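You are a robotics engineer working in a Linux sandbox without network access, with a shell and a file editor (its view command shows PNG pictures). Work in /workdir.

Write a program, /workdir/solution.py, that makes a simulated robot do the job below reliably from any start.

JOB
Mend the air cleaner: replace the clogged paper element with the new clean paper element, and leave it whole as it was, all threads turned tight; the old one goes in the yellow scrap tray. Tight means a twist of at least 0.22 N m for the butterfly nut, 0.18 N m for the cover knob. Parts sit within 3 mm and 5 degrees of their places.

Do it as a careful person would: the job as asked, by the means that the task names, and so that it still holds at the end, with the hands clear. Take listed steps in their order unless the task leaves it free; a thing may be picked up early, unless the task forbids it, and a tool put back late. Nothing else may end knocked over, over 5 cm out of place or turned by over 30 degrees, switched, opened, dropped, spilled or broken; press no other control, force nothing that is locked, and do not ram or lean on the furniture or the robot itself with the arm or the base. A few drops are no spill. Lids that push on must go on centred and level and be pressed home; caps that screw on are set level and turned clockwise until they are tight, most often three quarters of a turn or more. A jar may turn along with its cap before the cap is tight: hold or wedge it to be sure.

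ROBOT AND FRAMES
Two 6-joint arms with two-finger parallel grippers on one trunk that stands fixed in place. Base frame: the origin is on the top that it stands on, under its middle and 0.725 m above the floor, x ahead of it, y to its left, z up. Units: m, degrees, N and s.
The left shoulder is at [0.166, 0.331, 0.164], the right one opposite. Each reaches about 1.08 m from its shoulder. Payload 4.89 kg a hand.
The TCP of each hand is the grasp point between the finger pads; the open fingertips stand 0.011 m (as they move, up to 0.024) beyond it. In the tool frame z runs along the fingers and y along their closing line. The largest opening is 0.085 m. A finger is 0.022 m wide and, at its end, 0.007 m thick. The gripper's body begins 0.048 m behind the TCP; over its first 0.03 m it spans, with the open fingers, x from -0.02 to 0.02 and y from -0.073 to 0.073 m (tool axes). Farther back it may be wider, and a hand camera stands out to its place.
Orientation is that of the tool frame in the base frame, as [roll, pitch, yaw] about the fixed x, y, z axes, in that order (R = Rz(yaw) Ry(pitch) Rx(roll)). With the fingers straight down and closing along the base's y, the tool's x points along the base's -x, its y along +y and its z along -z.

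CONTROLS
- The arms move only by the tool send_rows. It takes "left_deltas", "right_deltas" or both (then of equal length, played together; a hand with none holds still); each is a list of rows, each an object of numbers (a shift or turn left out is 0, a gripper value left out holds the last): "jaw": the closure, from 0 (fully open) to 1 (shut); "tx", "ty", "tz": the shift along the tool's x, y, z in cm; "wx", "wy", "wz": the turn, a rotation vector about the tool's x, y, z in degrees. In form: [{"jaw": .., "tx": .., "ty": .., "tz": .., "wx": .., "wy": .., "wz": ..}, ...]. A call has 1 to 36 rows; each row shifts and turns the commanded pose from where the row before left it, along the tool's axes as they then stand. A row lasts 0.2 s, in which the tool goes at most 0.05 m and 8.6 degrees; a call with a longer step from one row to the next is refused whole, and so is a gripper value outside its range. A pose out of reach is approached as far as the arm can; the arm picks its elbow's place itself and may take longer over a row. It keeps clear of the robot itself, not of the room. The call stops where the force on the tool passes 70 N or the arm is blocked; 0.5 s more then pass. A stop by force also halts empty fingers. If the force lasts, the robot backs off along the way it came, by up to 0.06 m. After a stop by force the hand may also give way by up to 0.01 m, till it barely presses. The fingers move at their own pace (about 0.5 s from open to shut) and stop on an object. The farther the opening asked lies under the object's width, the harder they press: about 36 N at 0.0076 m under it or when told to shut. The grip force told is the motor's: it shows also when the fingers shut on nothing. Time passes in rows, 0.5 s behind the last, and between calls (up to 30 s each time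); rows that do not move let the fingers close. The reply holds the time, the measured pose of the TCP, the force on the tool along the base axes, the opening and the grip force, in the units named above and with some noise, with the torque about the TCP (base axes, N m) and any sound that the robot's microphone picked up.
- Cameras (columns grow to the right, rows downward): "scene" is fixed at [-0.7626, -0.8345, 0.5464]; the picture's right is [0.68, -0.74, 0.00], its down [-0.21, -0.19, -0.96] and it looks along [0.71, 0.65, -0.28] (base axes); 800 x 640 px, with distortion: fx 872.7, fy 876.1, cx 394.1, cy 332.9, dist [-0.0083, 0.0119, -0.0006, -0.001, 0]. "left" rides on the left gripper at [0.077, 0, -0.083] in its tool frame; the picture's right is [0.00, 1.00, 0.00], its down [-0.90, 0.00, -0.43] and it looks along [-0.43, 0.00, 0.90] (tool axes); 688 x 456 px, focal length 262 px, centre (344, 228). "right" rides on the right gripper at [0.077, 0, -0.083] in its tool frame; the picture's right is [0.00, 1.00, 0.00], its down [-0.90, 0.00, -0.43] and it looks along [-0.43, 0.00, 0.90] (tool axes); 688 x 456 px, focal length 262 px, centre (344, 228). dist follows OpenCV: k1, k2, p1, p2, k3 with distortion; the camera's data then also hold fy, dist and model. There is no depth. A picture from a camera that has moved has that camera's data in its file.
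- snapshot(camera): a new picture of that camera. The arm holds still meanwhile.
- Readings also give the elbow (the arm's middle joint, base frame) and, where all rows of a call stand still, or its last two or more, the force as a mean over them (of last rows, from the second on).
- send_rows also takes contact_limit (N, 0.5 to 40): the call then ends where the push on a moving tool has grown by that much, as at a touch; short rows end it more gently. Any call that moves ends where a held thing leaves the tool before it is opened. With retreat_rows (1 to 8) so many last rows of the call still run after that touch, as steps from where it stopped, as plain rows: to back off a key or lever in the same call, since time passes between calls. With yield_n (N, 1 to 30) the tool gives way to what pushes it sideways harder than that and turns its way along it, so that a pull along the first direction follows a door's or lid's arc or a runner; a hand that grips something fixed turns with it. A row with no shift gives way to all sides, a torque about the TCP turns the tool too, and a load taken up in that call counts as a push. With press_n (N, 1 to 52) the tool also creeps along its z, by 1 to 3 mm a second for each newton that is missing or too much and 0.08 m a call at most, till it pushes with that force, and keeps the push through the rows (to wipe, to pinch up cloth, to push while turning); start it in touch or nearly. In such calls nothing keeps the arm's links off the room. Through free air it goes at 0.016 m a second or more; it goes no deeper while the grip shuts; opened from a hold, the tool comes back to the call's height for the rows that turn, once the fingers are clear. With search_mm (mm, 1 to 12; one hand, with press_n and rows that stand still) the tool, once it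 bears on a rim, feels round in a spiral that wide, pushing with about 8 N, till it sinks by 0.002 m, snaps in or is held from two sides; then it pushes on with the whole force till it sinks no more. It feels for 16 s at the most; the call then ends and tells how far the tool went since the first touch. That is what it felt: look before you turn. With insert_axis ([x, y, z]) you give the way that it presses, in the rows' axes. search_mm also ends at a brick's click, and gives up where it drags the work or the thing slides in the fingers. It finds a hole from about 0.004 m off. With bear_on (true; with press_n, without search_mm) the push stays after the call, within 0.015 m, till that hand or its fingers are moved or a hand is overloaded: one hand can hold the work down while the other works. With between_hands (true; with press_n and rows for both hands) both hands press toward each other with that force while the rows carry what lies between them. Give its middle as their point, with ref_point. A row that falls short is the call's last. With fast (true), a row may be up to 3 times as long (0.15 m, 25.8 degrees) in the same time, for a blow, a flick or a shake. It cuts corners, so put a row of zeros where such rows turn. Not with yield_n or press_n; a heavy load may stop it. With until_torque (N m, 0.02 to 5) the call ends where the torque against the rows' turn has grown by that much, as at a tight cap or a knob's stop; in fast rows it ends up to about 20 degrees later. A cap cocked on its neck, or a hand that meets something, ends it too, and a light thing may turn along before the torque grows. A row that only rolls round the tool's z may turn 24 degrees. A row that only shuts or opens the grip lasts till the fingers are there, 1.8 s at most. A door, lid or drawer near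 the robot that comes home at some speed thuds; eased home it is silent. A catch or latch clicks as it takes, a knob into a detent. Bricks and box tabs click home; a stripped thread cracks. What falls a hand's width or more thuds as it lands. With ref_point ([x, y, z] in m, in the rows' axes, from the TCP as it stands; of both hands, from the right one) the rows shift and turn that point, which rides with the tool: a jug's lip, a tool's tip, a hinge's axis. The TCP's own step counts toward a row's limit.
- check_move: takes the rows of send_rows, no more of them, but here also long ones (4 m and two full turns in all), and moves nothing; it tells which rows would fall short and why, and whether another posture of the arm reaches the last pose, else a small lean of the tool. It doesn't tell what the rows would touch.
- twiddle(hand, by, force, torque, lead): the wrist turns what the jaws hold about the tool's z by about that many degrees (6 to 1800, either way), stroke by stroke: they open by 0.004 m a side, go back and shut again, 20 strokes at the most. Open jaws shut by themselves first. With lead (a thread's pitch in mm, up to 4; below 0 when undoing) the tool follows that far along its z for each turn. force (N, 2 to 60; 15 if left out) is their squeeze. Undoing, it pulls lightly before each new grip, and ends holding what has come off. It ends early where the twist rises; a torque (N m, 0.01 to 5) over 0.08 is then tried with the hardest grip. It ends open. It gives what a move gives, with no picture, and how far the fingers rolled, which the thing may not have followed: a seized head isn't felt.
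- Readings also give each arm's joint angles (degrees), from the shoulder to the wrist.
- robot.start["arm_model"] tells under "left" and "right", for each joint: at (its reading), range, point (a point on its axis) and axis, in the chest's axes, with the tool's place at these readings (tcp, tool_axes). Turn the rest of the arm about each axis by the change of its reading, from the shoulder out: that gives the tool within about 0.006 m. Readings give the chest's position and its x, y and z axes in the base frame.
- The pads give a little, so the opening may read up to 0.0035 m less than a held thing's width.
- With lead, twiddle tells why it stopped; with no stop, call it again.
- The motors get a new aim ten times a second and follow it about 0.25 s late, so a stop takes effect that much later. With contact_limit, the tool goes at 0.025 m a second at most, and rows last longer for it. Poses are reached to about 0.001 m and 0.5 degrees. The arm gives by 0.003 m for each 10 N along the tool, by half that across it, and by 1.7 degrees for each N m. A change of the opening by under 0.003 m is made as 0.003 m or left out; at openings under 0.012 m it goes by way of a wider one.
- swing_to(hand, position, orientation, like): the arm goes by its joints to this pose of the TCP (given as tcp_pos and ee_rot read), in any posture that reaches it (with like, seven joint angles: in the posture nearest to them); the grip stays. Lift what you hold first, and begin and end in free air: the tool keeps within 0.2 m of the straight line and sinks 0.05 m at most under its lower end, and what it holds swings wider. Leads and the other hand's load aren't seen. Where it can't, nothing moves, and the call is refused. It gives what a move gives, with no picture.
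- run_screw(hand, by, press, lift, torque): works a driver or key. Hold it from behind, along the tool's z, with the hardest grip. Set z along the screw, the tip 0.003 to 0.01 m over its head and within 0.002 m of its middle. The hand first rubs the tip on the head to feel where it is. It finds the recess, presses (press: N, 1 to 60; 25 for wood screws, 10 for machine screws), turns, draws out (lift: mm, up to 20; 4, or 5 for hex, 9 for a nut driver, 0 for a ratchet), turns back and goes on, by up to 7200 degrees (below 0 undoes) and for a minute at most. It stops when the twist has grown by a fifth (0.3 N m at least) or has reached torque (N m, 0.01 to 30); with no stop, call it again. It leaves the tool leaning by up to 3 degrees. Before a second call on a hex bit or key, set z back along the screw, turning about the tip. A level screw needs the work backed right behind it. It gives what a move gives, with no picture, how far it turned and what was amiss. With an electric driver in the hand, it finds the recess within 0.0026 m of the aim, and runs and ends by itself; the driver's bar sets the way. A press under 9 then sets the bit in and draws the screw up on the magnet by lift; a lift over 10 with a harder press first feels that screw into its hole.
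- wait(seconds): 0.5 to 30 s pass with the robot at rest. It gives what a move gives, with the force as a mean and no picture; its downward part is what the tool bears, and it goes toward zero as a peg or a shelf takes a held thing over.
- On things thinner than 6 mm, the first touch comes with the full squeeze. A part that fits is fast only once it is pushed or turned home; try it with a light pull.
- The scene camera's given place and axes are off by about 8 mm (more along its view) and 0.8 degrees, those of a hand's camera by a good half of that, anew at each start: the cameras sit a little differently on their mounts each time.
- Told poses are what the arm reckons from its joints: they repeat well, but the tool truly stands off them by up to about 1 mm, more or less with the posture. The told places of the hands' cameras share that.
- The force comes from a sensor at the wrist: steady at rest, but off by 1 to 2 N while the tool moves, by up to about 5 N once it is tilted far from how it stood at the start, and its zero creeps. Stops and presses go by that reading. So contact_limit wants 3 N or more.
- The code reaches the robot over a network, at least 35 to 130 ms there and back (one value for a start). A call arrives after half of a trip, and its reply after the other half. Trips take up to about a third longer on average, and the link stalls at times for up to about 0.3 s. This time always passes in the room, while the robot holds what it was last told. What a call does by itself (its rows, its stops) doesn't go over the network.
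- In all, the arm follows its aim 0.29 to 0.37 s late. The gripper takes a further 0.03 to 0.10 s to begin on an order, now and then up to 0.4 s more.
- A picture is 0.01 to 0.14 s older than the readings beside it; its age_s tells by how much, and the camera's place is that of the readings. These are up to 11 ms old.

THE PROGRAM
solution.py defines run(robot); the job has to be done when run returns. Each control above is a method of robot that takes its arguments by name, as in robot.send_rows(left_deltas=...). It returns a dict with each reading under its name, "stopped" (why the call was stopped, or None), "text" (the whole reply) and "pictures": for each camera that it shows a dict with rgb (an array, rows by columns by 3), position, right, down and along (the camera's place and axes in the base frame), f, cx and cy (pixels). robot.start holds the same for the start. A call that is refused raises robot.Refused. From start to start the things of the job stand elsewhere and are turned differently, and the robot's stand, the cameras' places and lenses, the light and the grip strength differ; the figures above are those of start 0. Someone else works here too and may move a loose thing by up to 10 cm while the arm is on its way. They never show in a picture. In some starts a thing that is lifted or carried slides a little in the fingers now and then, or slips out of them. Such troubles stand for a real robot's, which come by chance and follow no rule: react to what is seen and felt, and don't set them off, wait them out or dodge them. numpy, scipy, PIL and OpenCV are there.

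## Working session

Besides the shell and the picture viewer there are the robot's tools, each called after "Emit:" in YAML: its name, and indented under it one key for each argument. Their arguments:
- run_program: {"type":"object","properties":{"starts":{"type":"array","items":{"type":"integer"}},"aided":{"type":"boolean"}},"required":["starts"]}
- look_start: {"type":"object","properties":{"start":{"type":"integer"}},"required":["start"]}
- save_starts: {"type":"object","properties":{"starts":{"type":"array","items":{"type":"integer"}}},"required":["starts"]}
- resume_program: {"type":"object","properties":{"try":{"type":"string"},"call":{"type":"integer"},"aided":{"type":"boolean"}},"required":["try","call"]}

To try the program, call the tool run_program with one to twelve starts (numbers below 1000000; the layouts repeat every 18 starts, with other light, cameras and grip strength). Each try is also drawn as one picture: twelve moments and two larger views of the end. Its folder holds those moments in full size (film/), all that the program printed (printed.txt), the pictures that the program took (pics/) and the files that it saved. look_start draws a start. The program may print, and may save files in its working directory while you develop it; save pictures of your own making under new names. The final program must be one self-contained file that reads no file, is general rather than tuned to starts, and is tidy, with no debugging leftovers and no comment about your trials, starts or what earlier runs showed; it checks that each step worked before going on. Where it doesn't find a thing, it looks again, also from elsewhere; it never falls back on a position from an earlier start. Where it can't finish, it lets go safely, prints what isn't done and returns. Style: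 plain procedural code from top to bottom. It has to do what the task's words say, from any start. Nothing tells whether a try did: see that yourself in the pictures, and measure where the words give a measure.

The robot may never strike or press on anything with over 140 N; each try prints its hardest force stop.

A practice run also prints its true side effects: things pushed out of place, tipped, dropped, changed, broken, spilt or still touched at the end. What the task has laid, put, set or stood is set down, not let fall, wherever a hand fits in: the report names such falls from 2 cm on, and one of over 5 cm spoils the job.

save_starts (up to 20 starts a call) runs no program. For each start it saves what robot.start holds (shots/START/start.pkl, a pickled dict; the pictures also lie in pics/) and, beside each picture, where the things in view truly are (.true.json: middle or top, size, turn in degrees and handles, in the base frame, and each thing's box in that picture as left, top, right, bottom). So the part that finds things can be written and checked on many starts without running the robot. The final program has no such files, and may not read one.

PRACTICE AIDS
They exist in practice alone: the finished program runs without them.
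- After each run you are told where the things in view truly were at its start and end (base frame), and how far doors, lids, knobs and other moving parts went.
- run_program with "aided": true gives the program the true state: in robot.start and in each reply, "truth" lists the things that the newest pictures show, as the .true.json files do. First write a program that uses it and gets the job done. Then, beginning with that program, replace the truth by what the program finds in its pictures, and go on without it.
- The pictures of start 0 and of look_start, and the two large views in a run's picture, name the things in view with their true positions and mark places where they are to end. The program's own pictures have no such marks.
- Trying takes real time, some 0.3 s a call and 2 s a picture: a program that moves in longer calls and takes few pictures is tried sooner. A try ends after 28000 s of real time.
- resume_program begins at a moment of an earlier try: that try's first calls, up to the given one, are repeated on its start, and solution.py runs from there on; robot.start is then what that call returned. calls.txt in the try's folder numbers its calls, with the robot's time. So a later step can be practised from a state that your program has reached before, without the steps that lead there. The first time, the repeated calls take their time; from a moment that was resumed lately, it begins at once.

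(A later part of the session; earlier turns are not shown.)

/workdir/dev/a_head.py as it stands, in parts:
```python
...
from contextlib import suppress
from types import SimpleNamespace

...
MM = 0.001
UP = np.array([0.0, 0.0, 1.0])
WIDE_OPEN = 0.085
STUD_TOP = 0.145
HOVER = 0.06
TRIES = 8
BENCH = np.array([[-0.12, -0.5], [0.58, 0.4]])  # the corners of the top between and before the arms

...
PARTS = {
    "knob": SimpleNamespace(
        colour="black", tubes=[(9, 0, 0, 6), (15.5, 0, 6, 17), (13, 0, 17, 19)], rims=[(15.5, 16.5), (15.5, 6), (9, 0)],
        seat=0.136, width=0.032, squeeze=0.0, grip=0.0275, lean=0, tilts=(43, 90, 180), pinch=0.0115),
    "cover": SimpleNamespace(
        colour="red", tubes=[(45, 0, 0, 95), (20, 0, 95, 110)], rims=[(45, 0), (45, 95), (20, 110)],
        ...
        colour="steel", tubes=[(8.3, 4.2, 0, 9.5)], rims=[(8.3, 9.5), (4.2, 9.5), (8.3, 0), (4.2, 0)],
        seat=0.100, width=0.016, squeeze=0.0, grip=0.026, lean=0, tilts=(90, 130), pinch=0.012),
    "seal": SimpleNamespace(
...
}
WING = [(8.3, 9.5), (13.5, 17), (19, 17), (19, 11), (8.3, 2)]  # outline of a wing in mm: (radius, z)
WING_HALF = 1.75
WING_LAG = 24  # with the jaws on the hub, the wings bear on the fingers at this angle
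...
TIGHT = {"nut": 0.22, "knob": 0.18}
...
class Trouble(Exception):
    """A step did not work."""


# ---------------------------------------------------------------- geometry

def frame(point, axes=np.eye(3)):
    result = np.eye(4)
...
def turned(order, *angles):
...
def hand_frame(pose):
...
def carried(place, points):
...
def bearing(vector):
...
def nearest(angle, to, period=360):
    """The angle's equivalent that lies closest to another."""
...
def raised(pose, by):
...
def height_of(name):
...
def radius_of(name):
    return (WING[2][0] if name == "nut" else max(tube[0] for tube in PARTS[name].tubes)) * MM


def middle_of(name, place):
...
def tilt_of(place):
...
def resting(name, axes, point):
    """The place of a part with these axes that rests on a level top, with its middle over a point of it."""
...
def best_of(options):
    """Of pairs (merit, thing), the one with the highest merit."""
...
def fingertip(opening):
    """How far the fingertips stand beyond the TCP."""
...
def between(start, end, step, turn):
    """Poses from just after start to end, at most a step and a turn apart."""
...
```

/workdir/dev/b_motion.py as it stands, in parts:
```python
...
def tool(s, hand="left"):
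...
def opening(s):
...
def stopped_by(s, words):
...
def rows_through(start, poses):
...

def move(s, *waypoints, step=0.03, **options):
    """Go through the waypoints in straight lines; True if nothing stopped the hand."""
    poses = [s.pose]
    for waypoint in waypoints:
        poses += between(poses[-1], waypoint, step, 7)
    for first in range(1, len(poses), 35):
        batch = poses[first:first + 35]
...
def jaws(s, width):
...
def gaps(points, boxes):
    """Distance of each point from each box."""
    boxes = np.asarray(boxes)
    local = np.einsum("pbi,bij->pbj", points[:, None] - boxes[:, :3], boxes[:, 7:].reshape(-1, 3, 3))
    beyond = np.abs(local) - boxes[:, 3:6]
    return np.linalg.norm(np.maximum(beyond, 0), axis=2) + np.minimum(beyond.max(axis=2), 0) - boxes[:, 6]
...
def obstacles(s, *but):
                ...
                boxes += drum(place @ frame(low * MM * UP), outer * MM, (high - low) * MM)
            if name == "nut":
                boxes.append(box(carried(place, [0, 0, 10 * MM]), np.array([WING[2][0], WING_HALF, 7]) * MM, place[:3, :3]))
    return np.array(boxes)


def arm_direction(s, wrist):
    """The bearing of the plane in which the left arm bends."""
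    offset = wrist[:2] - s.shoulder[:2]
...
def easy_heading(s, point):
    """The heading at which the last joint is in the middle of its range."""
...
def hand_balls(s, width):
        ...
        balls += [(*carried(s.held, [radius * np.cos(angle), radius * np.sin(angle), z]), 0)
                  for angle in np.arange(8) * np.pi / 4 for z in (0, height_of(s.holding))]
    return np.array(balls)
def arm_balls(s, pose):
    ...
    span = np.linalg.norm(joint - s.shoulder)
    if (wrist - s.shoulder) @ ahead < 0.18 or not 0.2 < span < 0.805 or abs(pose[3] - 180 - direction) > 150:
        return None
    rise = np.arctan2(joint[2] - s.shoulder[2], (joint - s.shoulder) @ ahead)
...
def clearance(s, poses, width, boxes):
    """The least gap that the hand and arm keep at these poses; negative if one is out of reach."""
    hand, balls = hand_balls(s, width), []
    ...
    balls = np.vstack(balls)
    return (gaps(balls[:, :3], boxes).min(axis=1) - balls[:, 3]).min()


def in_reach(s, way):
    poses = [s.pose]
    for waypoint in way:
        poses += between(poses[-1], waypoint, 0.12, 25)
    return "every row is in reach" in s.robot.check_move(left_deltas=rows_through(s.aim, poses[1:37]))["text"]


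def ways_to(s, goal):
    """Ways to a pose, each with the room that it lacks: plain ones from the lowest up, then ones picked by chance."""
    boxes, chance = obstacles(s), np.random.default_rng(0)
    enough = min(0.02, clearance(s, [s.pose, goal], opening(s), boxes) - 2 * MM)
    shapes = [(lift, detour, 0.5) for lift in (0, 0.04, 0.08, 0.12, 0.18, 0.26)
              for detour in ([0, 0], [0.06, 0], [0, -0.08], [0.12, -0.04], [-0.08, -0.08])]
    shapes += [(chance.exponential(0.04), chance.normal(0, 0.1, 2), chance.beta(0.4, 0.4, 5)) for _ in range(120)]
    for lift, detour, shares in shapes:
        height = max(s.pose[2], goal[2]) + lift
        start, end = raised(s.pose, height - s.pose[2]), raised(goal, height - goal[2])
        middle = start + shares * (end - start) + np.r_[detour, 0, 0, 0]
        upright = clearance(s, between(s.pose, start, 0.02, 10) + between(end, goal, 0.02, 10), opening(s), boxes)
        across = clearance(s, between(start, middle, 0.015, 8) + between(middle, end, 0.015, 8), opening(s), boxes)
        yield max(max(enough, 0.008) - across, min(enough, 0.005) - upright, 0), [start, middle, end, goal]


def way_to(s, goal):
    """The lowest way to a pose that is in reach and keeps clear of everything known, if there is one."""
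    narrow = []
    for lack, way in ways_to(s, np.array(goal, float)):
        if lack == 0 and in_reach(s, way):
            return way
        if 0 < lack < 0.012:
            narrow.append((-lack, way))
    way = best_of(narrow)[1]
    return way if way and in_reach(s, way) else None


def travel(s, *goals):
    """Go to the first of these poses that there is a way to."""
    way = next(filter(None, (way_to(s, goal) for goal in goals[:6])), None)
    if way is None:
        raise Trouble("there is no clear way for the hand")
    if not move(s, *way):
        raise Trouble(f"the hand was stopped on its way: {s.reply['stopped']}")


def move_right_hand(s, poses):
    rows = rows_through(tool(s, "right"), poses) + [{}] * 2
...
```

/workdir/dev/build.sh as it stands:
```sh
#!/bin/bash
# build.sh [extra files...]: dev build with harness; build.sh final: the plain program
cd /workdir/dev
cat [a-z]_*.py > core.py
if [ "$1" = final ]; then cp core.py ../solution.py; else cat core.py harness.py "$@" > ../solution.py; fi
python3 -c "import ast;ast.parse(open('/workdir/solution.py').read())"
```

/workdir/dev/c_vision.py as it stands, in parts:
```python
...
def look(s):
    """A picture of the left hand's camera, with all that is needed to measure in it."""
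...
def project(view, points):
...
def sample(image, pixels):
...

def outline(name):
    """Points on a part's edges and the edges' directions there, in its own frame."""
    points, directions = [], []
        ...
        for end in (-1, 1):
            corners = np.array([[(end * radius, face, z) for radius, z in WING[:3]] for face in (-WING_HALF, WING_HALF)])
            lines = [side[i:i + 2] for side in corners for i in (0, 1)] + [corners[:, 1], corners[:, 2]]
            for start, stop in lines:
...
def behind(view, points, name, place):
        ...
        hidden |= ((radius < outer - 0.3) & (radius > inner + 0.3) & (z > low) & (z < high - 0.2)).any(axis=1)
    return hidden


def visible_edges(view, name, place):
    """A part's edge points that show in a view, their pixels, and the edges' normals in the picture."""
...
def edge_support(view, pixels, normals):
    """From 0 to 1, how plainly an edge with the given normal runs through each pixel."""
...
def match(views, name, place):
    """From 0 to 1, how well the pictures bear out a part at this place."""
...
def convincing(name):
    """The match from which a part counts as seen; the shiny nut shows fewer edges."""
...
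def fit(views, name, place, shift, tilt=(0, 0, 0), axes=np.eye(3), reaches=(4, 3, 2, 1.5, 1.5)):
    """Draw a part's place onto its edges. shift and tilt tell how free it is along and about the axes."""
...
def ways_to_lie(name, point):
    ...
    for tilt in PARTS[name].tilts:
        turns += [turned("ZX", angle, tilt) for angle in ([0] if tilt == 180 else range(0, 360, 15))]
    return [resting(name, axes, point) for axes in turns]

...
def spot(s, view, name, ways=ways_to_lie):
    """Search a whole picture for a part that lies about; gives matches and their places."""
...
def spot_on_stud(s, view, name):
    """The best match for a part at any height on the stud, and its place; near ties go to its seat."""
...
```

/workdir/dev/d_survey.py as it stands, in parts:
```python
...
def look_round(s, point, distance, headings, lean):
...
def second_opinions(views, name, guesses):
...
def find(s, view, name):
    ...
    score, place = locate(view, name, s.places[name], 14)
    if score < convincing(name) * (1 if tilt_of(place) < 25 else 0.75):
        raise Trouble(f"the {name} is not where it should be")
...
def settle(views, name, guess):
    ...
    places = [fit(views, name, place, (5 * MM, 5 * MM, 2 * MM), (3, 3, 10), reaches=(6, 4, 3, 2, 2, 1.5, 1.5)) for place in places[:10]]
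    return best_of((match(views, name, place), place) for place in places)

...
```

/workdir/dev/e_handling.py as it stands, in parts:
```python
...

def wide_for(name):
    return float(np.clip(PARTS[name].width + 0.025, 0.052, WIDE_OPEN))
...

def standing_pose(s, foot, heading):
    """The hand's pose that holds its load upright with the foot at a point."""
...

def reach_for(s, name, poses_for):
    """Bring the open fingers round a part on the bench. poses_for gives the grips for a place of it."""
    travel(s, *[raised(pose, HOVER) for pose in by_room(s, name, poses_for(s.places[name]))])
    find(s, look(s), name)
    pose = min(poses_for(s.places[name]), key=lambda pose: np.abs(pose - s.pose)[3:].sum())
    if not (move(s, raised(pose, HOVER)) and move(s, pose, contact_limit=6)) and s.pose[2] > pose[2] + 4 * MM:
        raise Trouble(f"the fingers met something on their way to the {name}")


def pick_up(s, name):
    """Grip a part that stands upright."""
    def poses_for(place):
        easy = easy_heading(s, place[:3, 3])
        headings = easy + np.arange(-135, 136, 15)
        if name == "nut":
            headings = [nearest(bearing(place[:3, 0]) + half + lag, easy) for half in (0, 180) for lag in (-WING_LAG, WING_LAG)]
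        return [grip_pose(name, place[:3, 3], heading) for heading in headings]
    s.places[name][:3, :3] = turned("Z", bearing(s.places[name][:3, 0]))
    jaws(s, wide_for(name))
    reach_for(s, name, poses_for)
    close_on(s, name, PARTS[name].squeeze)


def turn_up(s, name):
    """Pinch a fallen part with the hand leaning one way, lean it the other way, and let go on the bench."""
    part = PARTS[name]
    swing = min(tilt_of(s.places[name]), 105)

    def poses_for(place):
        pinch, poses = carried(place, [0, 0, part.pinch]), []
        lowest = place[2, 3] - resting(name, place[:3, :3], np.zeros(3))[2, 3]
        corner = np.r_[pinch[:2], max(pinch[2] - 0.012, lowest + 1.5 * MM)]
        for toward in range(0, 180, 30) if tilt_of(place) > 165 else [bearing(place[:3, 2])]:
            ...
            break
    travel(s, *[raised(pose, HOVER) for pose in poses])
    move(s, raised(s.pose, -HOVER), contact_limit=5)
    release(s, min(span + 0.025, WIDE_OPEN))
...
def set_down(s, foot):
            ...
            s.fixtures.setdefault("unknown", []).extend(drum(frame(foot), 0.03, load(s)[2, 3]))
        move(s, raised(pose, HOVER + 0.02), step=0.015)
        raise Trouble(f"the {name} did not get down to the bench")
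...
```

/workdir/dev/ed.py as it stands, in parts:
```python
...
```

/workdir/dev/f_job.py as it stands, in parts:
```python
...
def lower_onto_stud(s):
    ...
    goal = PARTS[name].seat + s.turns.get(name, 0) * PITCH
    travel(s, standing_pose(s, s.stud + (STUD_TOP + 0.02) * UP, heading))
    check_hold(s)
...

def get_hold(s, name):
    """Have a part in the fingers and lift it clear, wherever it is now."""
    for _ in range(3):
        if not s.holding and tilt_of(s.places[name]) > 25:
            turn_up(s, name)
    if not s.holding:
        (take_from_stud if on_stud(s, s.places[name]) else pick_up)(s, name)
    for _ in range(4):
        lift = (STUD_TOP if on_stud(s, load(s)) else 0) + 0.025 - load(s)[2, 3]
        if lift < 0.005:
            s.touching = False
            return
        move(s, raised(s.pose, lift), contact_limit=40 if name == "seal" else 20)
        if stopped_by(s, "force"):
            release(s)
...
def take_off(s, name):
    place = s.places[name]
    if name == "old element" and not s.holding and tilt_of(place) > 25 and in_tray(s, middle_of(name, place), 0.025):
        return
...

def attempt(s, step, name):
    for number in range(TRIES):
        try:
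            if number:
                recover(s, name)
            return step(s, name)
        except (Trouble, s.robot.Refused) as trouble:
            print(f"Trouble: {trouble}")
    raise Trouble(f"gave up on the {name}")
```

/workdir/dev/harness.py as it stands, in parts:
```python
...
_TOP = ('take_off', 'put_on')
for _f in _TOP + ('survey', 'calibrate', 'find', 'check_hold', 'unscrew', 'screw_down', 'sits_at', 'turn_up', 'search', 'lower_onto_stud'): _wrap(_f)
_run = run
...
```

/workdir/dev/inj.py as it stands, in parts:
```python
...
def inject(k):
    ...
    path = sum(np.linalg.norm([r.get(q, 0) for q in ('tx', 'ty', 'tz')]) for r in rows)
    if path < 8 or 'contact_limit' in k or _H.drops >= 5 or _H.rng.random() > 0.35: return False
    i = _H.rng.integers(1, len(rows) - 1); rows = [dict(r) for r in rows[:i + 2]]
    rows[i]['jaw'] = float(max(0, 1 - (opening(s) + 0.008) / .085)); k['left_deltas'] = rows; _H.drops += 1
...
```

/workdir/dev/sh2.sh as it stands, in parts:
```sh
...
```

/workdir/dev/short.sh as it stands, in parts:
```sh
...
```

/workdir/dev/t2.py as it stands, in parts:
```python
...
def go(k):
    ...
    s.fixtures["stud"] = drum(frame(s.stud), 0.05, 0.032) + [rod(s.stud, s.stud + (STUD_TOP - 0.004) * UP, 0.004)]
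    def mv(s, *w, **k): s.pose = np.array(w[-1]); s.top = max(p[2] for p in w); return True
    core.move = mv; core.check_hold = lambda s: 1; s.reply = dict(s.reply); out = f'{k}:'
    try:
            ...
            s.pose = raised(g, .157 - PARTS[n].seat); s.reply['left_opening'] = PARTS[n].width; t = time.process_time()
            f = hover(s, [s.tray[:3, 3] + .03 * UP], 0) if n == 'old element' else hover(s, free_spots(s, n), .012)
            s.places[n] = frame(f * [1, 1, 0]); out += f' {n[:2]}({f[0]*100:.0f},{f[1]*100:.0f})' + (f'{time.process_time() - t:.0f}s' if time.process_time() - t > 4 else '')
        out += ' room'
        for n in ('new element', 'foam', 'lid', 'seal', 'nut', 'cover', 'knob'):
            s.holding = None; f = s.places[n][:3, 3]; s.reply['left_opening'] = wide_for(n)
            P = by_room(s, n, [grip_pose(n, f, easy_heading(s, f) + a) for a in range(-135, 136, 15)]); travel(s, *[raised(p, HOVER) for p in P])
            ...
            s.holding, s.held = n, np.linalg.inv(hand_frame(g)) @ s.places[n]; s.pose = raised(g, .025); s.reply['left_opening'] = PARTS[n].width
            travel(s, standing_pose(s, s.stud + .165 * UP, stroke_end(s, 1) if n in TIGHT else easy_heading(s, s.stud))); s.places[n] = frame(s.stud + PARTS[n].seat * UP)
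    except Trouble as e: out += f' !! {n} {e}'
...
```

View /tmp/m.png

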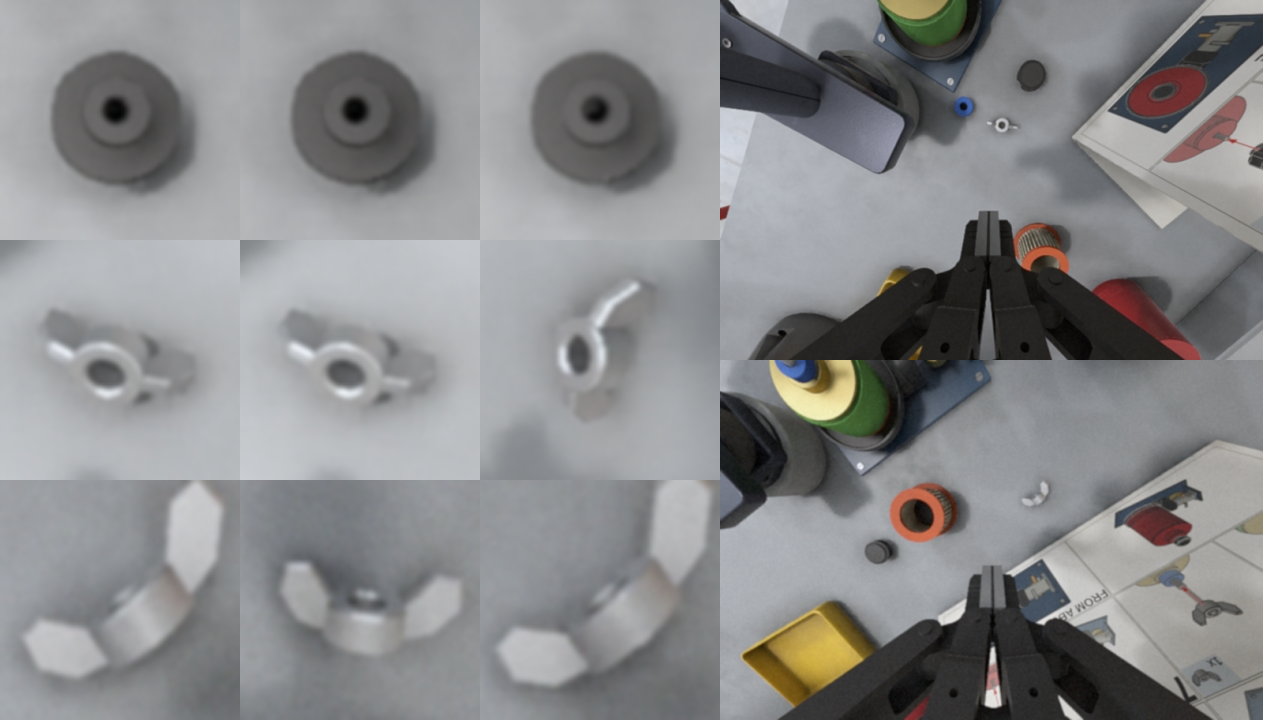

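```bash
cd /workdir/dev
cat > t3.py <<'E'
from off import *
sh=[x for x in shots('021_start5') if x['n']==300][0]; s,v=view_of(sh); t=true_of(sh,'nut'); print(t, v.camera[:3,3])
c=np.array(t['centre']); R=turned('Z',t['yaw']); g=np.mgrid[-15:15:1/16,-25:25:1/16]
P=c*[1,1,0]+.0098*UP+(g[1][...,None]*R[:,0]-g[0][...,None]*R[:,1])*MM
im=cv2.remap(v.rgb,project(v,P).astype(np.float32),None,cv2.INTER_CUBIC); im=np.uint8(np.clip((im-im.min())/(im.max()-im.min()),0,1)*255)
for x in range(0,800,80):
    for y in range(0,480,80): cv2.circle(im,(x,y),2,(255,0,0),-1)
sheet([im],1)
E
python3 t3.py
```

```text
{'name': 'butterfly nut', 'centre': [0.209, 0.233, 0.008], 'size': [0.038, 0.017, 0.017], 'yaw': 100.0, 'tilt': 90, 'foot_top_z': [-0.006, 0.022]} [0.1452 0.1502 0.1699]
```

View /tmp/m.png

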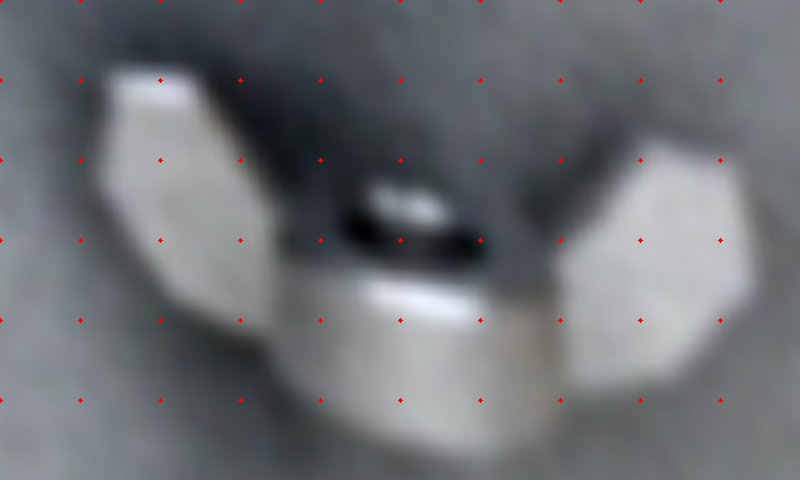

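```bash
cd /workdir/dev; cat > /tmp/e.py <<'E'
import sys; sys.path.insert(0,'/workdir/dev')
from ed import *
sub('a_head.py','WING = [(8.3, 9.5), (13.5, 17), (19, 17), (19, 11), (8.3, 2)]','WING = np.array([(8.3, 9.5), (13, 17), (18, 17), (19, 9.8), (14.5, 3.6), (8.3, 1.6)])')
sub('a_head.py','(WING[2][0] if name','(WING[:, 0].max() if name')
sub('a_head.py','rims=[(15.5, 16.5), (15.5, 6), (9, 0)]','rims=[(15.5, 16.5), (15.5, 6), (8.5, 0), (3, 0)]')
sub('a_head.py','tilts=(90, 130)','tilts=(90, 132)')
sub('b_motion.py','np.array([WING[2][0], WING_HALF, 7]) * MM','[radius_of(name), WING_HALF * MM, 7 * MM]')
sub('c_vision.py','''for radius, z in WING[:3]] for face''','''for radius, z in WING] for face''')
sub('c_vision.py','''for i in (0, 1)] + [corners[:, 1], corners[:, 2]]''','''for i in range(len(WING) - 1)] + [corners[:, 1], corners[:, 2]]''')
sub('c_vision.py','''    return hidden
''','''    if name == "nut":
        inside = (np.abs(steps[..., 1]) < WING_HALF) & (radius > WING[0, 0])
        for corner, side in zip(WING, np.diff(WING, axis=0)):
            inside &= side[0] * (z - corner[1]) < side[1] * (np.abs(steps[..., 0]) - corner[0])
        hidden |= inside.any(axis=1)
    return hidden
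''')
sub('c_vision.py','''        turns += [turned("ZX", angle, tilt) for angle in ([0] if tilt == 180 else range(0, 360, 15))]
''','''        rolls = (-20, 20) if (name, tilt) == ("nut", 90) else [0]
        turns += [turned("ZXZ", angle, tilt, roll) for angle in ([0] if tilt == 180 else range(0, 360, 15)) for roll in rolls]
''')
sub('c_vision.py','def outline(name):','@cache\ndef outline(name):')
sub('a_head.py','from types','from functools import cache\nfrom types')
E
python3 /tmp/e.py; ./build.sh inj.py; python3 t4.py | grep 'nut\|knob'; cat > t5.py <<'E'
"""t5.py RUN name lo hi: settle on each run of near views that a search took."""
from off import *
import itertools
run,name,lo,hi=sys.argv[1],sys.argv[2],int(sys.argv[3]),int(sys.argv[4])
S=[x for x in shots(run) if lo<=x['n']<=hi]
for key,g in itertools.groupby(S,key=lambda x:x['state']['places'][name].tobytes()):
    g=list(g)[:3]
    if len(g)<3: continue
    guess=g[0]['state']['places'][name]; V=[view_of(x)[1] for x in g]
    if np.linalg.norm(project(V[0],middle_of(name,guess))-[344,220])>15: continue
    t0=time.time(); sc,p=settle(V,name,guess); t=next(filter(None,(true_of(x,name) for x in g)),None)
    print(g[0]['n'],round(sc,2),middle_of(name,p).round(3),round(tilt_of(p)),t and np.linalg.norm(middle_of(name,p)-t['centre'])<.02 and ('TRUE',t['tilt']), 'sat',round(float(np.mean([sample(v.hsv,visible_edges(v,name,p)[1][None])[0,:,1].mean() for v in V])),2),round(time.time()-t0))
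E
python3 t5.py 021_start15 knob 130 165; python3 t5.py 021_start11 knob 130 160; python3 t5.py 021_start5 knob 130 160; python3 t5.py 021_start11 nut 600 900; python3 t5.py 021_start5 nut 300 460
```

```text
knob 15 [0.65 0.67 0.71 0.8 ] false [0.12 0.29 0.45 0.55]
nut 18 [0.46 0.51 0.56 0.64] false [0.11 0.22 0.32 0.33]
145 0.73 [0.147 0.235 0.01 ] 4 ('TRUE', 180) sat 0.02 2
156 0.75 [0.146 0.236 0.008] 4 ('TRUE', 180) sat 0.02 2
139 0.56 [0.139 0.123 0.019] 3 ('TRUE', 0) sat 0.02 2
148 0.67 [0.141 0.12  0.008] 3 ('TRUE', 0) sat 0.02 2
145 0.65 [0.137 0.037 0.01 ] 1 ('TRUE', 0) sat 0.04 2
601 0.07 [ 0.148 -0.043  0.009] 90 False sat 0.06 5
614 0.23 [ 0.335 -0.07   0.011] 89 False sat 0.45 5
623 0.19 [ 0.28  -0.056  0.104] 93 False sat 0.36 4
632 0.3 [ 0.172 -0.246  0.06 ] 85 False sat 0.71 4
641 0.31 [0.017 0.127 0.109] 90 False sat 0.37 4
650 0.49 [ 0.129 -0.006  0.008] 133 ('TRUE', 132) sat 0.03 4
661 0.46 [ 0.13  -0.006  0.01 ] 133 ('TRUE', 132) sat 0.03 4
670 0.32 [ 0.209 -0.195  0.012] 92 False sat 0.48 5
822 0.36 [0.001 0.02  0.006] 122 False sat 0.07 5
831 0.16 [0.007 0.273 0.008] 91 None sat 0.06 5
840 0.47 [0.022 0.259 0.009] 93 None sat 0.21 5
851 0.53 [0.029 0.247 0.005] 87 None sat 0.18 4
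860 0.28 [0.131 0.134 0.026] 90 False sat 0.03 5
869 0.4 [0.103 0.376 0.008] 93 None sat 0.04 5
304 0.06 [0.224 0.154 0.065] 0 False sat 0.05 4
313 0.36 [0.137 0.126 0.061] 99 False sat 0.58 5
345 0.36 [-0.01   0.085  0.007] 90 False sat 0.33 5
356 0.37 [-0.013  0.076  0.009] 94 False sat 0.21 5
365 0.24 [0.246 0.095 0.008] 92 False sat 0.6 4
374 0.3 [0.266 0.125 0.007] 86 False sat 0.5 5
383 0.42 [0.285 0.347 0.011] 82 False sat 0.07 5
394 0.45 [0.277 0.335 0.011] 93 False sat 0.04 5
403 0.39 [0.287 0.315 0.01 ] 82 False sat 0.12 5
414 0.46 [0.286 0.314 0.009] 86 False sat 0.17 5
423 0.28 [0.249 0.139 0.009] 96 False sat 0.46 5
432 0.38 [0.287 0.316 0.009] 85 False sat 0.13 5
443 0.48 [0.286 0.314 0.013] 81 False sat 0.19 5
452 0.39 [0.287 0.317 0.009] 84 False sat 0.13 4
```

```bash
cd /workdir/dev; cat > t3.py <<'E'
from off import *
V=[view_of(x)[1] for x in shots('021_start15') if x['n'] in (145,148,151)]
ims=[]
for tilt in (0,180):
    p=fit(V,'knob',resting('knob',turned('X',tilt),np.array([.147,.2355,0])),(5*MM,5*MM,2*MM),(3,3,10),reaches=(6,4,3,2,2,1.5,1.5)); print(tilt,match(V,'knob',p),p[:3,3]); ims.append(draw(V[0],[('knob',p)],crop=400,zoom=5))
V=[view_of(x)[1] for x in shots('021_start11') if x['n'] in (650,653,656)]
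sc,p=settle(V,'nut',frame([.13,-.005,0])); ims.append(draw(V[0],[('nut',p)],crop=400,zoom=5))
sheet(ims,3)
for x in shots('021_start5'):
    if 300<x['n']<312:
        s,v=view_of(x); print(x['n'],[(round(a,2),middle_of('nut',b).round(3)) for a,b in spot(s,v,'nut')][::3])
E
python3 t3.py
```

```text
0 0.7338834404945374 [0.1461 0.235  0.0002]
180 0.6428452134132385 [0.1461 0.2347 0.0203]
304 [(0.49, array([0.152, 0.036, 0.025])), (0.35, array([0.022, 0.207, 0.008])), (0.49, array([0.214, 0.235, 0.008])), (0.35, array([ 0.025, -0.115,  0.008])), (0.0, array([ 0.329, -0.028,  0.005])), (0.0, array([ 0.364, -0.069,  0.005])), (0.46, array([0.165, 0.095, 0.008])), (0.0, array([0.266, 0.103, 0.005])), (0.29, array([-0.036, -0.053,  0.009])), (0.47, array([0.028, 0.119, 0.099])), (0.52, array([0.139, 0.142, 0.06 ])), (0.34, array([0.288, 0.318, 0.008])), (0.0, array([0.27 , 0.124, 0.005])), (0.0, array([0.284, 0.013, 0.005])), (0.0, array([0.283, 0.068, 0.005]))]
307 [(0.29, array([0.151, 0.028, 0.027])), (0.47, array([0.153, 0.122, 0.008])), (0.44, array([0.213, 0.235, 0.008])), (0.44, array([-0.002,  0.392,  0.008])), (0.47, array([0.17 , 0.143, 0.012])), (0.0, array([0.263, 0.228, 0.005])), (0.0, array([0.269, 0.2  , 0.005])), (0.34, array([0.119, 0.357, 0.009])), (0.23, array([0.072, 0.183, 0.008])), (0.43, array([ 0.45 , -0.092,  0.008])), (0.31, array([0.284, 0.04 , 0.008]))]
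310 [(0.68, array([0.213, 0.234, 0.008])), (0.33, array([-0.011,  0.38 ,  0.008])), (0.0, array([0.027, 0.116, 0.105])), (0.4, array([0.092, 0.388, 0.008])), (0.0, array([ 0.099, -0.093,  0.005])), (0.0, array([ 0.228, -0.12 ,  0.009])), (0.0, array([0.042, 0.097, 0.086])), (0.0, array([0.031, 0.035, 0.005])), (0.0, array([0.087, 0.03 , 0.005])), (0.0, array([ 0.286, -0.015,  0.005])), (0.0, array([0.217, 0.023, 0.005])), (0.0, array([ 0.311, -0.096,  0.005])), (0.0, array([ 0.01 , -0.122,  0.005])), (0.25, array([0.123, 0.38 , 0.008])), (0.0, array([ 0.379, -0.083,  0.005]))]
```

View /tmp/m.png

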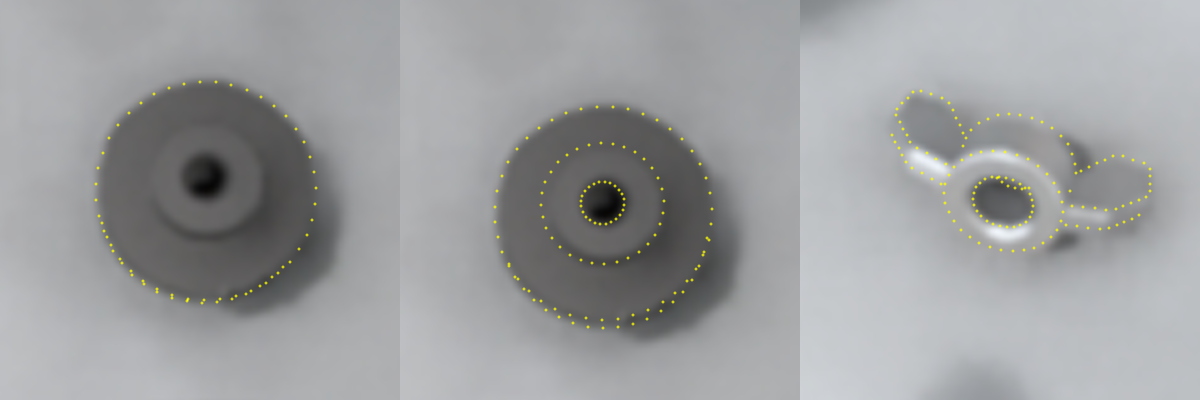

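```bash
cd /workdir/dev; cat > /tmp/e.py <<'E'
import sys; sys.path.insert(0,'/workdir/dev')
from ed import *
sub('a_head.py','''HOVER = 0.06
TRIES = 8
''','''HOVER = 0.06  # from this far above its grip the hand looks at a part
LIFT = 0.028  # a load is carried this far above the bench or the stud
LEANS = (-35, 65)  # the hand can lean this far with its fingertips on the bench
ASKEW = 12  # from this tilt on, a part no longer counts as standing
TRIES = 10
''')
fn('b_motion.py','ways_to','''
def ways_to(s, goal):
    """Many ways to a pose, of level and plumb legs. Short ones come first, and those that keep a load low and off other parts."""
    chance, ends, ways = np.random.default_rng(0), np.array([s.pose[2], goal[2]]), []
    for wildness in np.linspace(0, 1, 500):
        heights = ends + chance.exponential(0.06, 2) * (chance.random(2) < wildness)
        if not s.holding or chance.random() < 0.2:
            heights[:] = heights.max()
        shares = np.clip(chance.uniform(-0.2, 1.2, 3), 0, 1)[[0, 0, 0, 1, 2]] if wildness else 0.5
        middle = s.pose + shares * (goal - s.pose) + np.r_[chance.normal(0, 0.08, 2) * (chance.random() < wildness), 0, 0, 0]
        way = np.array([s.pose, s.pose, middle, middle, goal, goal])
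        way[1:5, 2] = np.repeat(heights, 2)
        ways.append(way)
    corners = np.array(ways)[..., :3]
    points = np.linspace(corners[:, :-1], corners[:, 1:], 8)
    drop = (points[..., 2] - ends.min()) * bool(s.holding)
    for name, place in s.places.items():
        if name != s.holding and not on_stud(s, place):
            drop[np.linalg.norm(points[..., :2] - place[:2, 3], axis=-1) < radius_of(name) + 0.03] *= 2
    costs = (np.linalg.norm(np.diff(corners, axis=1), axis=2) * (0.04 + drop.mean(axis=0))).sum(axis=1)
    return [ways[i] for i in np.argsort(costs.round(4), kind="stable")]
''')
fn('b_motion.py','way_to','''
def way_to(s, goal):
    """The first way to a pose that is in reach and keeps clear of everything known, or else a narrow one, if there is one."""
    boxes, narrow, refusals = obstacles(s), [], 0
    enough = min(0.02, clearance(s, [s.pose, goal], opening(s), boxes) - 2 * MM)
    for way in ways_to(s, np.array(goal, float)):
        lack = 0
        for leg in (2, 1, 3, 0, 4):
            if lack < 0.012:
                room = clearance(s, between(way[leg], way[leg + 1], 0.012, 8), opening(s), boxes)
                lack = max(lack, (min(enough, 0.005) if leg in (0, 4) else max(enough, 0.012)) - room)
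        if lack == 0:
            if in_reach(s, way):
                return list(way)
            refusals += 1
            if refusals == 5:
                break
        elif lack < 0.012:
            narrow.append((-lack, list(way)))
    way = best_of(narrow)[1]
    return way if way and in_reach(s, way) else None
''')
sub('b_motion.py','''    poses = [s.pose]
    for waypoint in waypoints:
        poses += between(poses[-1], waypoint, step, 7)
    for first in range(1, len(poses), 35):''','''    poses = poses_along(s, waypoints, step, 7)
    for first in range(0, len(poses), 35):''')
sub('b_motion.py','''def move(s,''','''def poses_along(s, waypoints, step, turn):
    poses = [s.pose]
    for waypoint in waypoints:
        if not np.allclose(waypoint, poses[-1]):
            poses += between(poses[-1], waypoint, step, turn)
    return poses[1:] or poses


def move(s,''')
fn('b_motion.py','in_reach','''
def in_reach(s, way):
    rows = rows_through(s.aim, poses_along(s, way, 0.12, 25)[:36])
    return "every row is in reach" in s.robot.check_move(left_deltas=rows)["text"]
''')
sub('b_motion.py','''    if (wrist - s.shoulder) @ ahead < 0.18 or not 0.2 < span < 0.805 or abs(pose[3] - 180 - direction) > 150:
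''','''    if (wrist - s.shoulder) @ ahead < 0.18 or not 0.2 < span < 0.805 or abs(pose[3] - 180 - direction) > 150 or joint[2] < 0.08:
''')
sub('b_motion.py','''    return (gaps(balls[:, :3], boxes).min(axis=1) - balls[:, 3]).min()''','''    return (gaps(balls[:, :3], boxes).min(axis=1) - balls[:, 3]).min() if balls[:, 2].min() > -0.006 else -1.0''')
sub('b_motion.py','negative if one is out of reach.','negative if one is out of reach or in the bench.')
sub('b_motion.py','''    local = np.einsum("pbi,bij->pbj", points[:, None] - boxes[:, :3], boxes[:, 7:].reshape(-1, 3, 3))
''','''    local = ((points - boxes[:, None, :3]) @ boxes[:, 7:].reshape(-1, 3, 3)).transpose(1, 0, 2)
''')
sub('b_motion.py','for angle in np.arange(8) * np.pi / 4 for z in (0, height_of(s.holding))]','for angle in np.arange(12) * np.pi / 6 for z in (0, height_of(s.holding))]')
fn('c_vision.py','match','''
def supports(views, name, place):
    """The edge support of each point of a part's outline that shows in the pictures."""
    support = []
    for view in views:
        _, pixels, normals = visible_edges(view, name, place)
        if len(pixels):
            support.extend(edge_support(view, pixels[None], normals[None])[0])
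    return np.array(support)


def match(views, name, place):
    """From 0 to 1, how well the pictures bear out a part at this place."""
    support = supports(views, name, place)
    return float(support.sum() / max(len(support), 25))
''')
sub('d_survey.py','''    return best_of((match(views, name, place), place) for place in places)''','''    place = max(places, key=lambda place: (supports(views, name, place) - 0.65 * convincing(name)).sum())
    return match(views, name, place), place''')
sub('d_survey.py','tilt_of(place) < 25','tilt_of(place) < ASKEW')
fn('d_survey.py','search','''
def can_be(s, name, place):
    """Whether a part has room at a place. The black knob and the steel nut look like bits of many other things."""
    room = gaps(middle_of(name, place)[None], obstacles(s, name)).min()
    return name not in TIGHT or room > 0.006


def search(s, name):
    """Look from several sides for a part that is not where it was, on the stud and all over the bench."""
    last, views, guesses, tried, finds = s.places[name][:3, 3] * [1, 1, 0], [], [], [], []
    rise(s, 0.26)
    for point in (last, s.stud, s.tray[:3, 3], np.r_[BENCH.mean(axis=0) + [0.17, -0.05], 0]):
        s.places[name] = frame(last)
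        for view in look_round(s, point + height_of(name) * UP, 0.27, (0, 70, -70), 10):
            views.append(view)
            guesses += [guess for guess in spot(s, view, name) if can_be(s, name, guess[1])] + [spot_on_stud(s, view, name)]
        for score, guess in second_opinions(views, name, guesses)[:15]:
            middle = middle_of(name, guess)
            if score < 0.6 * convincing(name) or any(np.linalg.norm(middle - other) < 0.02 for other in tried):
                continue
            tried.append(middle)
            s.places[name] = guess
            near = list(look_round(s, middle, 0.17 + radius_of(name), (-90, 0, 90), 0))
            finds.append(settle(near if len(near) > 1 else near + views, name, guess))
            if finds[-1][0] > 1.1 * convincing(name):
                break
        score, place = best_of(finds)
        if score > convincing(name):
            break
    if score < 0.85 * convincing(name):
        s.places[name] = frame(last)
        raise Lost(f"the {name} is nowhere to be seen")
    s.places[name] = place
    return score
''')
sub('a_head.py','''    """A step did not work."""
''','''    """A step did not work."""


class Lost(Trouble):
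    """A part was not found anywhere."""
''')
fn('e_handling.py','wide_for','''
def wide_for(s, name):
    """The opening that passes a part."""
    return float(np.clip((opening(s) if s.holding else PARTS[name].width) + 0.025, 0.052, WIDE_OPEN))
''')
fn('e_handling.py','on_stud','''
def on_stud(s, place, within=0.004):
    return np.linalg.norm(place[:2, 3] - s.stud[:2]) < within if s.stud is not None else False
''')
fn('e_handling.py','standing_pose','''
def upright_lean(held):
    """The hand's lean at which a part that is held like this stands upright."""
    return nearest(bearing([-held[2, 2], held[0, 2]]), np.mean(LEANS))


def standing_pose(s, foot, heading):
    """The hand's pose that holds its load on a point, as upright as it can."""
    pose = np.r_[0, 0, 0, heading, np.clip(upright_lean(s.held), *LEANS)]
    place = hand_frame(pose) @ s.held
    pose[:3] = (foot if tilt_of(place) < 3 else resting(s.holding, place[:3, :3], foot)[:3, 3]) - place[:3, 3]
    return pose
''')
fn('e_handling.py','release','''
def release(s):
    s.places[s.holding] = load(s)
    jaws(s, wide_for(s, s.holding))
    s.holding, s.touching = None, False
''')
fn('e_handling.py','reach_for','''
def reach_for(s, name, poses):
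    """Bring the open fingers round a part, to the first of these poses that there is a way to, after a last look."""
    travel(s, *[raised(pose, HOVER) for pose in poses])
    noted = s.places[name]
    find(s, look(s), name)
    change = s.places[name] @ np.linalg.inv(noted)
    pose = np.r_[carried(change, s.pose[:3] - HOVER * UP), s.pose[3] + bearing(change[:3, 0]), s.pose[4]]
    if not (move(s, raised(pose, HOVER)) and move(s, pose, contact_limit=6)) and s.pose[2] > pose[2] + 4 * MM:
        raise Trouble(f"the fingers met something on their way to the {name}")


def grip_headings(s, name):
    """The headings at which the fingers can close on a part as it lies."""
    place = s.places[name]
    easy = easy_heading(s, place[:3, 3])
    if ASKEW < tilt_of(place) < 180 - ASKEW:
        return nearest(bearing(place[:3, 2]) + np.array([0, 180]), easy)
    if name == "nut":
        return nearest(bearing(place[:3, 0]) + np.add.outer([0, 180], [-WING_LAG, WING_LAG]).ravel(), easy)
    return easy + np.arange(-135, 136, 15)


def plain_grips(s, name):
    """The poses for the grip in which a part is fitted; none if it has fallen over or stands in a tight place."""
    place = s.places[name]
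    return by_room(s, name, [grip_pose(name, place[:3, 3], heading) for heading in grip_headings(s, name) if tilt_of(place) < ASKEW])
''')
fn('e_handling.py','pick_up','''
def pick_up(s, name):
    s.places[name][:3, :3] = turned("Z", bearing(s.places[name][:3, 0]))
    jaws(s, wide_for(s, name))
    reach_for(s, name, plain_grips(s, name))
    close_on(s, name, PARTS[name].squeeze)


def lift(s):
    """Lift the load clear of the bench or of the stud."""
    name = s.holding
    height = LIFT + (STUD_TOP if on_stud(s, load(s), radius_of(name)) else 0)
    for _ in range(4):
        missing = resting(name, load(s)[:3, :3], height * UP)[2, 3] - load(s)[2, 3]
        if missing < 0.005:
            s.touching = False
            return
        move(s, raised(s.pose, missing), contact_limit=40 if name == "seal" else 20)
        if stopped_by(s, "force"):
            break
        check_hold(s)
    raise Trouble(f"the {name} could not be lifted")
''')
fn('e_handling.py','turn_up','')
t=open('/workdir/dev/e_handling.py').read()
t=t.replace('wide_for(name)','wide_for(s, name)')
t=t.replace('''            travel(s, *[raised(pose, HOVER) for pose in poses])
            if moved''','''            way = next(filter(None, (way_to(s, raised(pose, LIFT)) for pose in poses[:4])), None)
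            if way is None:
                continue
            follow(s, way)
            if moved''')
t=t.replace('''    move(s, raised(pose, HOVER))
    s.touching = True''','''    move(s, raised(pose, LIFT))
    s.touching = True''').replace('raised(pose, HOVER + 0.02)','raised(pose, HOVER)')
t+='''def pinch_pose(name, place, heading, lean):
    """The pose that has a part between the pads, with the fingertips no lower than they may be."""
    part, tip = PARTS[name], fingertip(pinch_width(name, place))
    if tilt_of(place) < ASKEW:
        floor = place[2, 3] + part.grip - tip
        pinch = np.r_[place[:2, 3], floor + 0.006]
    else:
        floor = place[2, 3] - resting(name, place[:3, :3], np.zeros(3))[2, 3] + 1.5 * MM
        pinch = carried(place, [0, 0, part.pinch if tilt_of(place) < 150 else min(part.pinch, 0.012)])
    pose = np.r_[0, 0, 0, heading, lean]
    pose[:3] = pinch - carried(hand_frame(pose), [0, 0, tip - 0.012])
    corners = carried(hand_frame(pose), [[-0.011, 0, tip], [0.011, 0, tip]])
    return raised(pose, max(floor - corners[:, 2].min(), 0))


def pinch_width(name, place):
    return 2 * radius_of(name) if name in ("nut", "lid") and tilt_of(place) > ASKEW else PARTS[name].width


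def rescue(s, name):
    """Pinch a part however there is room, and put it on a free spot, as upright as the hand can lean it."""
    place, boxes, options = s.places[name], obstacles(s, name), []
    jaws(s, pinch_width(name, place) + 0.022)
    for heading in grip_headings(s, name):
        for lean in range(LEANS[0], LEANS[1] + 1, 10):
            pose = pinch_pose(name, place, heading, lean)
            held = np.linalg.inv(hand_frame(pose)) @ place
            tilt_left = abs(upright_lean(held) - np.clip(upright_lean(held), LEANS[0] + 10, LEANS[1] - 10))
            room = clearance(s, [pose, raised(pose, HOVER / 2), raised(pose, HOVER)], opening(s), boxes)
            if room > -0.005 and (name != "cover" or held[2, 2] < 0.1):
                options.append((min(room, 0.015) / MM - max(tilt_left, 10) - 0.1 * abs(lean), pose))
    reach_for(s, name, [pose for _, pose in sorted(options, key=lambda option: -option[0])])
    s.touching = True
    jaws(s, PARTS[name].squeeze)
    s.holding, s.held = name, np.linalg.inv(tool(s)) @ s.places[name]
    lift(s)
    park(s)
    search(s, name)


'''
open('/workdir/dev/e_handling.py','w').write(t)
fn('b_motion.py','travel','''
def follow(s, way):
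    if not move(s, *way):
        raise Trouble(f"the hand was stopped on its way: {s.reply['stopped']}")


def travel(s, *goals):
    """Go to the first of these poses that there is a way to."""
    way = next(filter(None, (way_to(s, goal) for goal in goals[:10])), None)
    if way is None:
        raise Trouble("there is no clear way for the hand")
    follow(s, way)
''')
t=open('/workdir/dev/f_job.py').read().replace('wide_for(name)','wide_for(s, name)').replace('tilt_of(place) > 25','tilt_of(place) > ASKEW').replace('(STUD_TOP + 0.02) * UP, heading','(STUD_TOP + LIFT) * UP, heading'); open('/workdir/dev/f_job.py','w').write(t)
fn('f_job.py','get_hold','''
def get_hold(s, name):
    """Have a part in the fingers and lift it clear, wherever it is now."""
    for _ in range(4):
        if s.holding:
            return lift(s)
        if on_stud(s, s.places[name]) and tilt_of(s.places[name]) < ASKEW:
            take_from_stud(s, name)
        elif plain_grips(s, name):
            pick_up(s, name)
        else:
            rescue(s, name)
    raise Trouble(f"the {name} could not be stood up")
''')
fn('f_job.py','attempt','''
def attempt(s, step, name):
    losses = 0
    for number in range(TRIES):
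        try:
            if number:
                recover(s, name)
            return step(s, name)
        except (Trouble, s.robot.Refused) as trouble:
            print(f"Trouble: {trouble}")
            losses += isinstance(trouble, Lost)
            if losses == 2:
                break
    raise Trouble(f"gave up on the {name}")
''')
sub('harness.py',"'turn_up'","'rescue'")
E
python3 /tmp/e.py; ./build.sh inj.py; sed -i 's/wide_for(n)/wide_for(s, n)/g; s/core.check_hold = lambda s: 1/core.check_hold = lambda s: 1; core.note_moves = lambda s, v: []/; s/s.tray\[:3, 3\] + .03 \* UP\], 0)/s.tray[:3, 3]], -.005)/; s/turned(.Z., -150)/turned("Z", -165)/; s/\.157 - /.173 - /; s/\.165 \* UP/.173 * UP/' t2.py
python3 - <<'E'
t=open('/workdir/dev/t2.py').read()
t=t.replace("s.pose = np.array(w[-1]); s.top","s.hi = sum(np.linalg.norm(a[:2]-b[:2]) for a,b in zip(w,w[1:]) if a[2]>w[-1][2]+.08); s.pose = np.array(w[-1]); s.top").replace("({f[0]*100:.0f},{f[1]*100:.0f})'","({f[0]*100:.0f},{f[1]*100:.0f})h{s.hi*100:.0f}'")
open('/workdir/dev/t2.py','w').write(t)
E
time OMP_NUM_THREADS=1 python3 t2.py
```

```text
0: kn(16,-2)h18 co(38,-14)h15 nu(12,12)h5 se(18,14)h20 li(24,-28)h25 fo(36,-30)h29 ol(18,-17)h22 room 32 51 48 24 24 42 30
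1: kn(14,10)h11 co(34,-16)h18 nu(16,4)h9 se(20,10)h18 li(16,-4)h20 fo(10,-12)h26 ol(17,-27)h375s room 26 35 31 29 23 45 33
2: kn(18,12)h9 co(40,-16)h18 nu(18,4)h8 se(22,8)h16 li(26,14)h11 fo(24,-4)h23 ol(22,-27)h21 room 28 44 27 14 28 51 27
3: kn(14,12)h9 co(42,-10)h16 nu(16,6)h9 se(14,2)h16 li(18,-4)h20 fo(10,-12)h26 ol(17,-27)h375s room 25 42 28 11 23 56 35
4: kn(14,12)h9 co(38,-12)h15 nu(20,12)h18 se(18,8)h12 li(28,-4)h31 fo(26,-30)h26 ol(20,-18)h23 room 29 36 20 15 25 42 35
5: kn(16,2)h11 co(42,-12)h34 nu(22,16)h23 se(22,6)h7 li(10,-12)h25 fo(24,-32)h33 ol(23,-16)h19 room 25 23 27 25 26 43 25
6: kn(18,12)h9 co(40,-16)h12 nu(16,4)h9 se(22,8)h16 li(20,-2)h19 fo(26,18)h14 ol(22,-27)h26 room 40 30 46 21 26 45 27
7: kn(32,-16)h36 co(42,-8)h33 nu(44,4)h435s se(28,-20)h26 li(46,12)h445s fo(22,-8)h24 ol(17,-27)h375s room 25 46 23 14 13 24 14
8: kn(18,12)h9 co(38,-12)h14 nu(16,4)h9 se(22,8)h16 li(12,-10)h20 fo(36,-28)h17 ol(22,-27)h21 room 24 27 24 21 26 46 27
9: kn(18,12)h9 co(40,-18)h16 nu(18,4)h8 se(22,8)h16 li(22,-2)h21 fo(10,-14)h23 ol(22,-27)h31 room 24 29 48 14 28 44 27
10: kn(18,12)h9 co(28,-8)h17 nu(20,6)h8 se(22,16)h12 li(28,12)h12 fo(10,-14)h23 ol(22,-27)h31 room 20 30 41 27 30 111 27
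11: kn(14,12)h8 co(30,-10)h25 nu(14,-6)h22 se(20,14)h18 li(10,-12)h25 fo(44,-6)h46 ol(17,-27)h375s room 26 25 31 25 26 46 35
12 lacks truth ['clean paper element', 'cleaner cover', 'cover knob', 'air scrap']
13: kn(12,10)h12 co(36,-14)h17 nu(18,14)h16 se(16,6)h18 li(16,-2)h24 fo(32,-28)h31 ol(17,-22)h28 room 27 43 30 25 28 42 25
14: kn(12,-8)h22 co(38,-14)h44 nu(10,-14)h26 se(28,-22)h25 li(46,12)h436s fo(44,0)h446s ol(17,-27)h376s room 30 20 14 12 17 45 13
15: kn(18,14)h10 co(32,-8)h11 nu(16,-4)h26 se(24,16)h12 li(30,-22)h27 fo(46,-10)h52 ol(17,-22)h28 room 38 21 26 28 31 63 42
16: kn(14,6)h8 co(36,-24)h34 nu(14,-6)h22 se(10,-10)h23 li(18,-12)h27 fo(30,-38)h31 ol(17,-27)h377s room 25 11 31 16 19 51 24
17: kn(14,12)h8 co(36,-22)h36 nu(16,0)h18 se(20,14)h18 li(12,-10)h23 fo(22,-14)h23 ol(17,-27)h377s room 31 28 24 29 31 42 35
real	3m13.372s
user	5m58.102s
sys	0m5.496s
```

```bash
cd /workdir/dev; sed -i 's/_H.drops >= 5 or _H.rng.random() > 0.35/_H.drops >= 4 or _H.rng.random() > 0.3/; s/i = _H.rng.integers(1, len(rows) - 1); rows = \[dict(r) for r in rows\[:i + 2\]\]/i = _H.rng.integers(1, len(rows)); rows = [dict(r) for r in (rows + [{}])[:i + 2]]/' inj.py; ./build.sh inj.py; cat > ev.sh <<'E'
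#!/bin/bash
# ev.sh NNN [lines]: recovery events of a run
cd /workdir/dev; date
for f in ../runs/$1_*/log.txt; do echo $f; grep -E '!!|\] search|\] rescue|MOVED|Error' $f | grep -v 'no longer in' | ./sh2.sh 125 | sed -E "s/Trouble\('(.*)'\)/\1/; s/ age=0//; s/ yaw=[-0-9.]+//g; s/INJECTED/INJ/" | head -${2:-12}; done
E
chmod +x ev.sh
```

```text
(no output)
```

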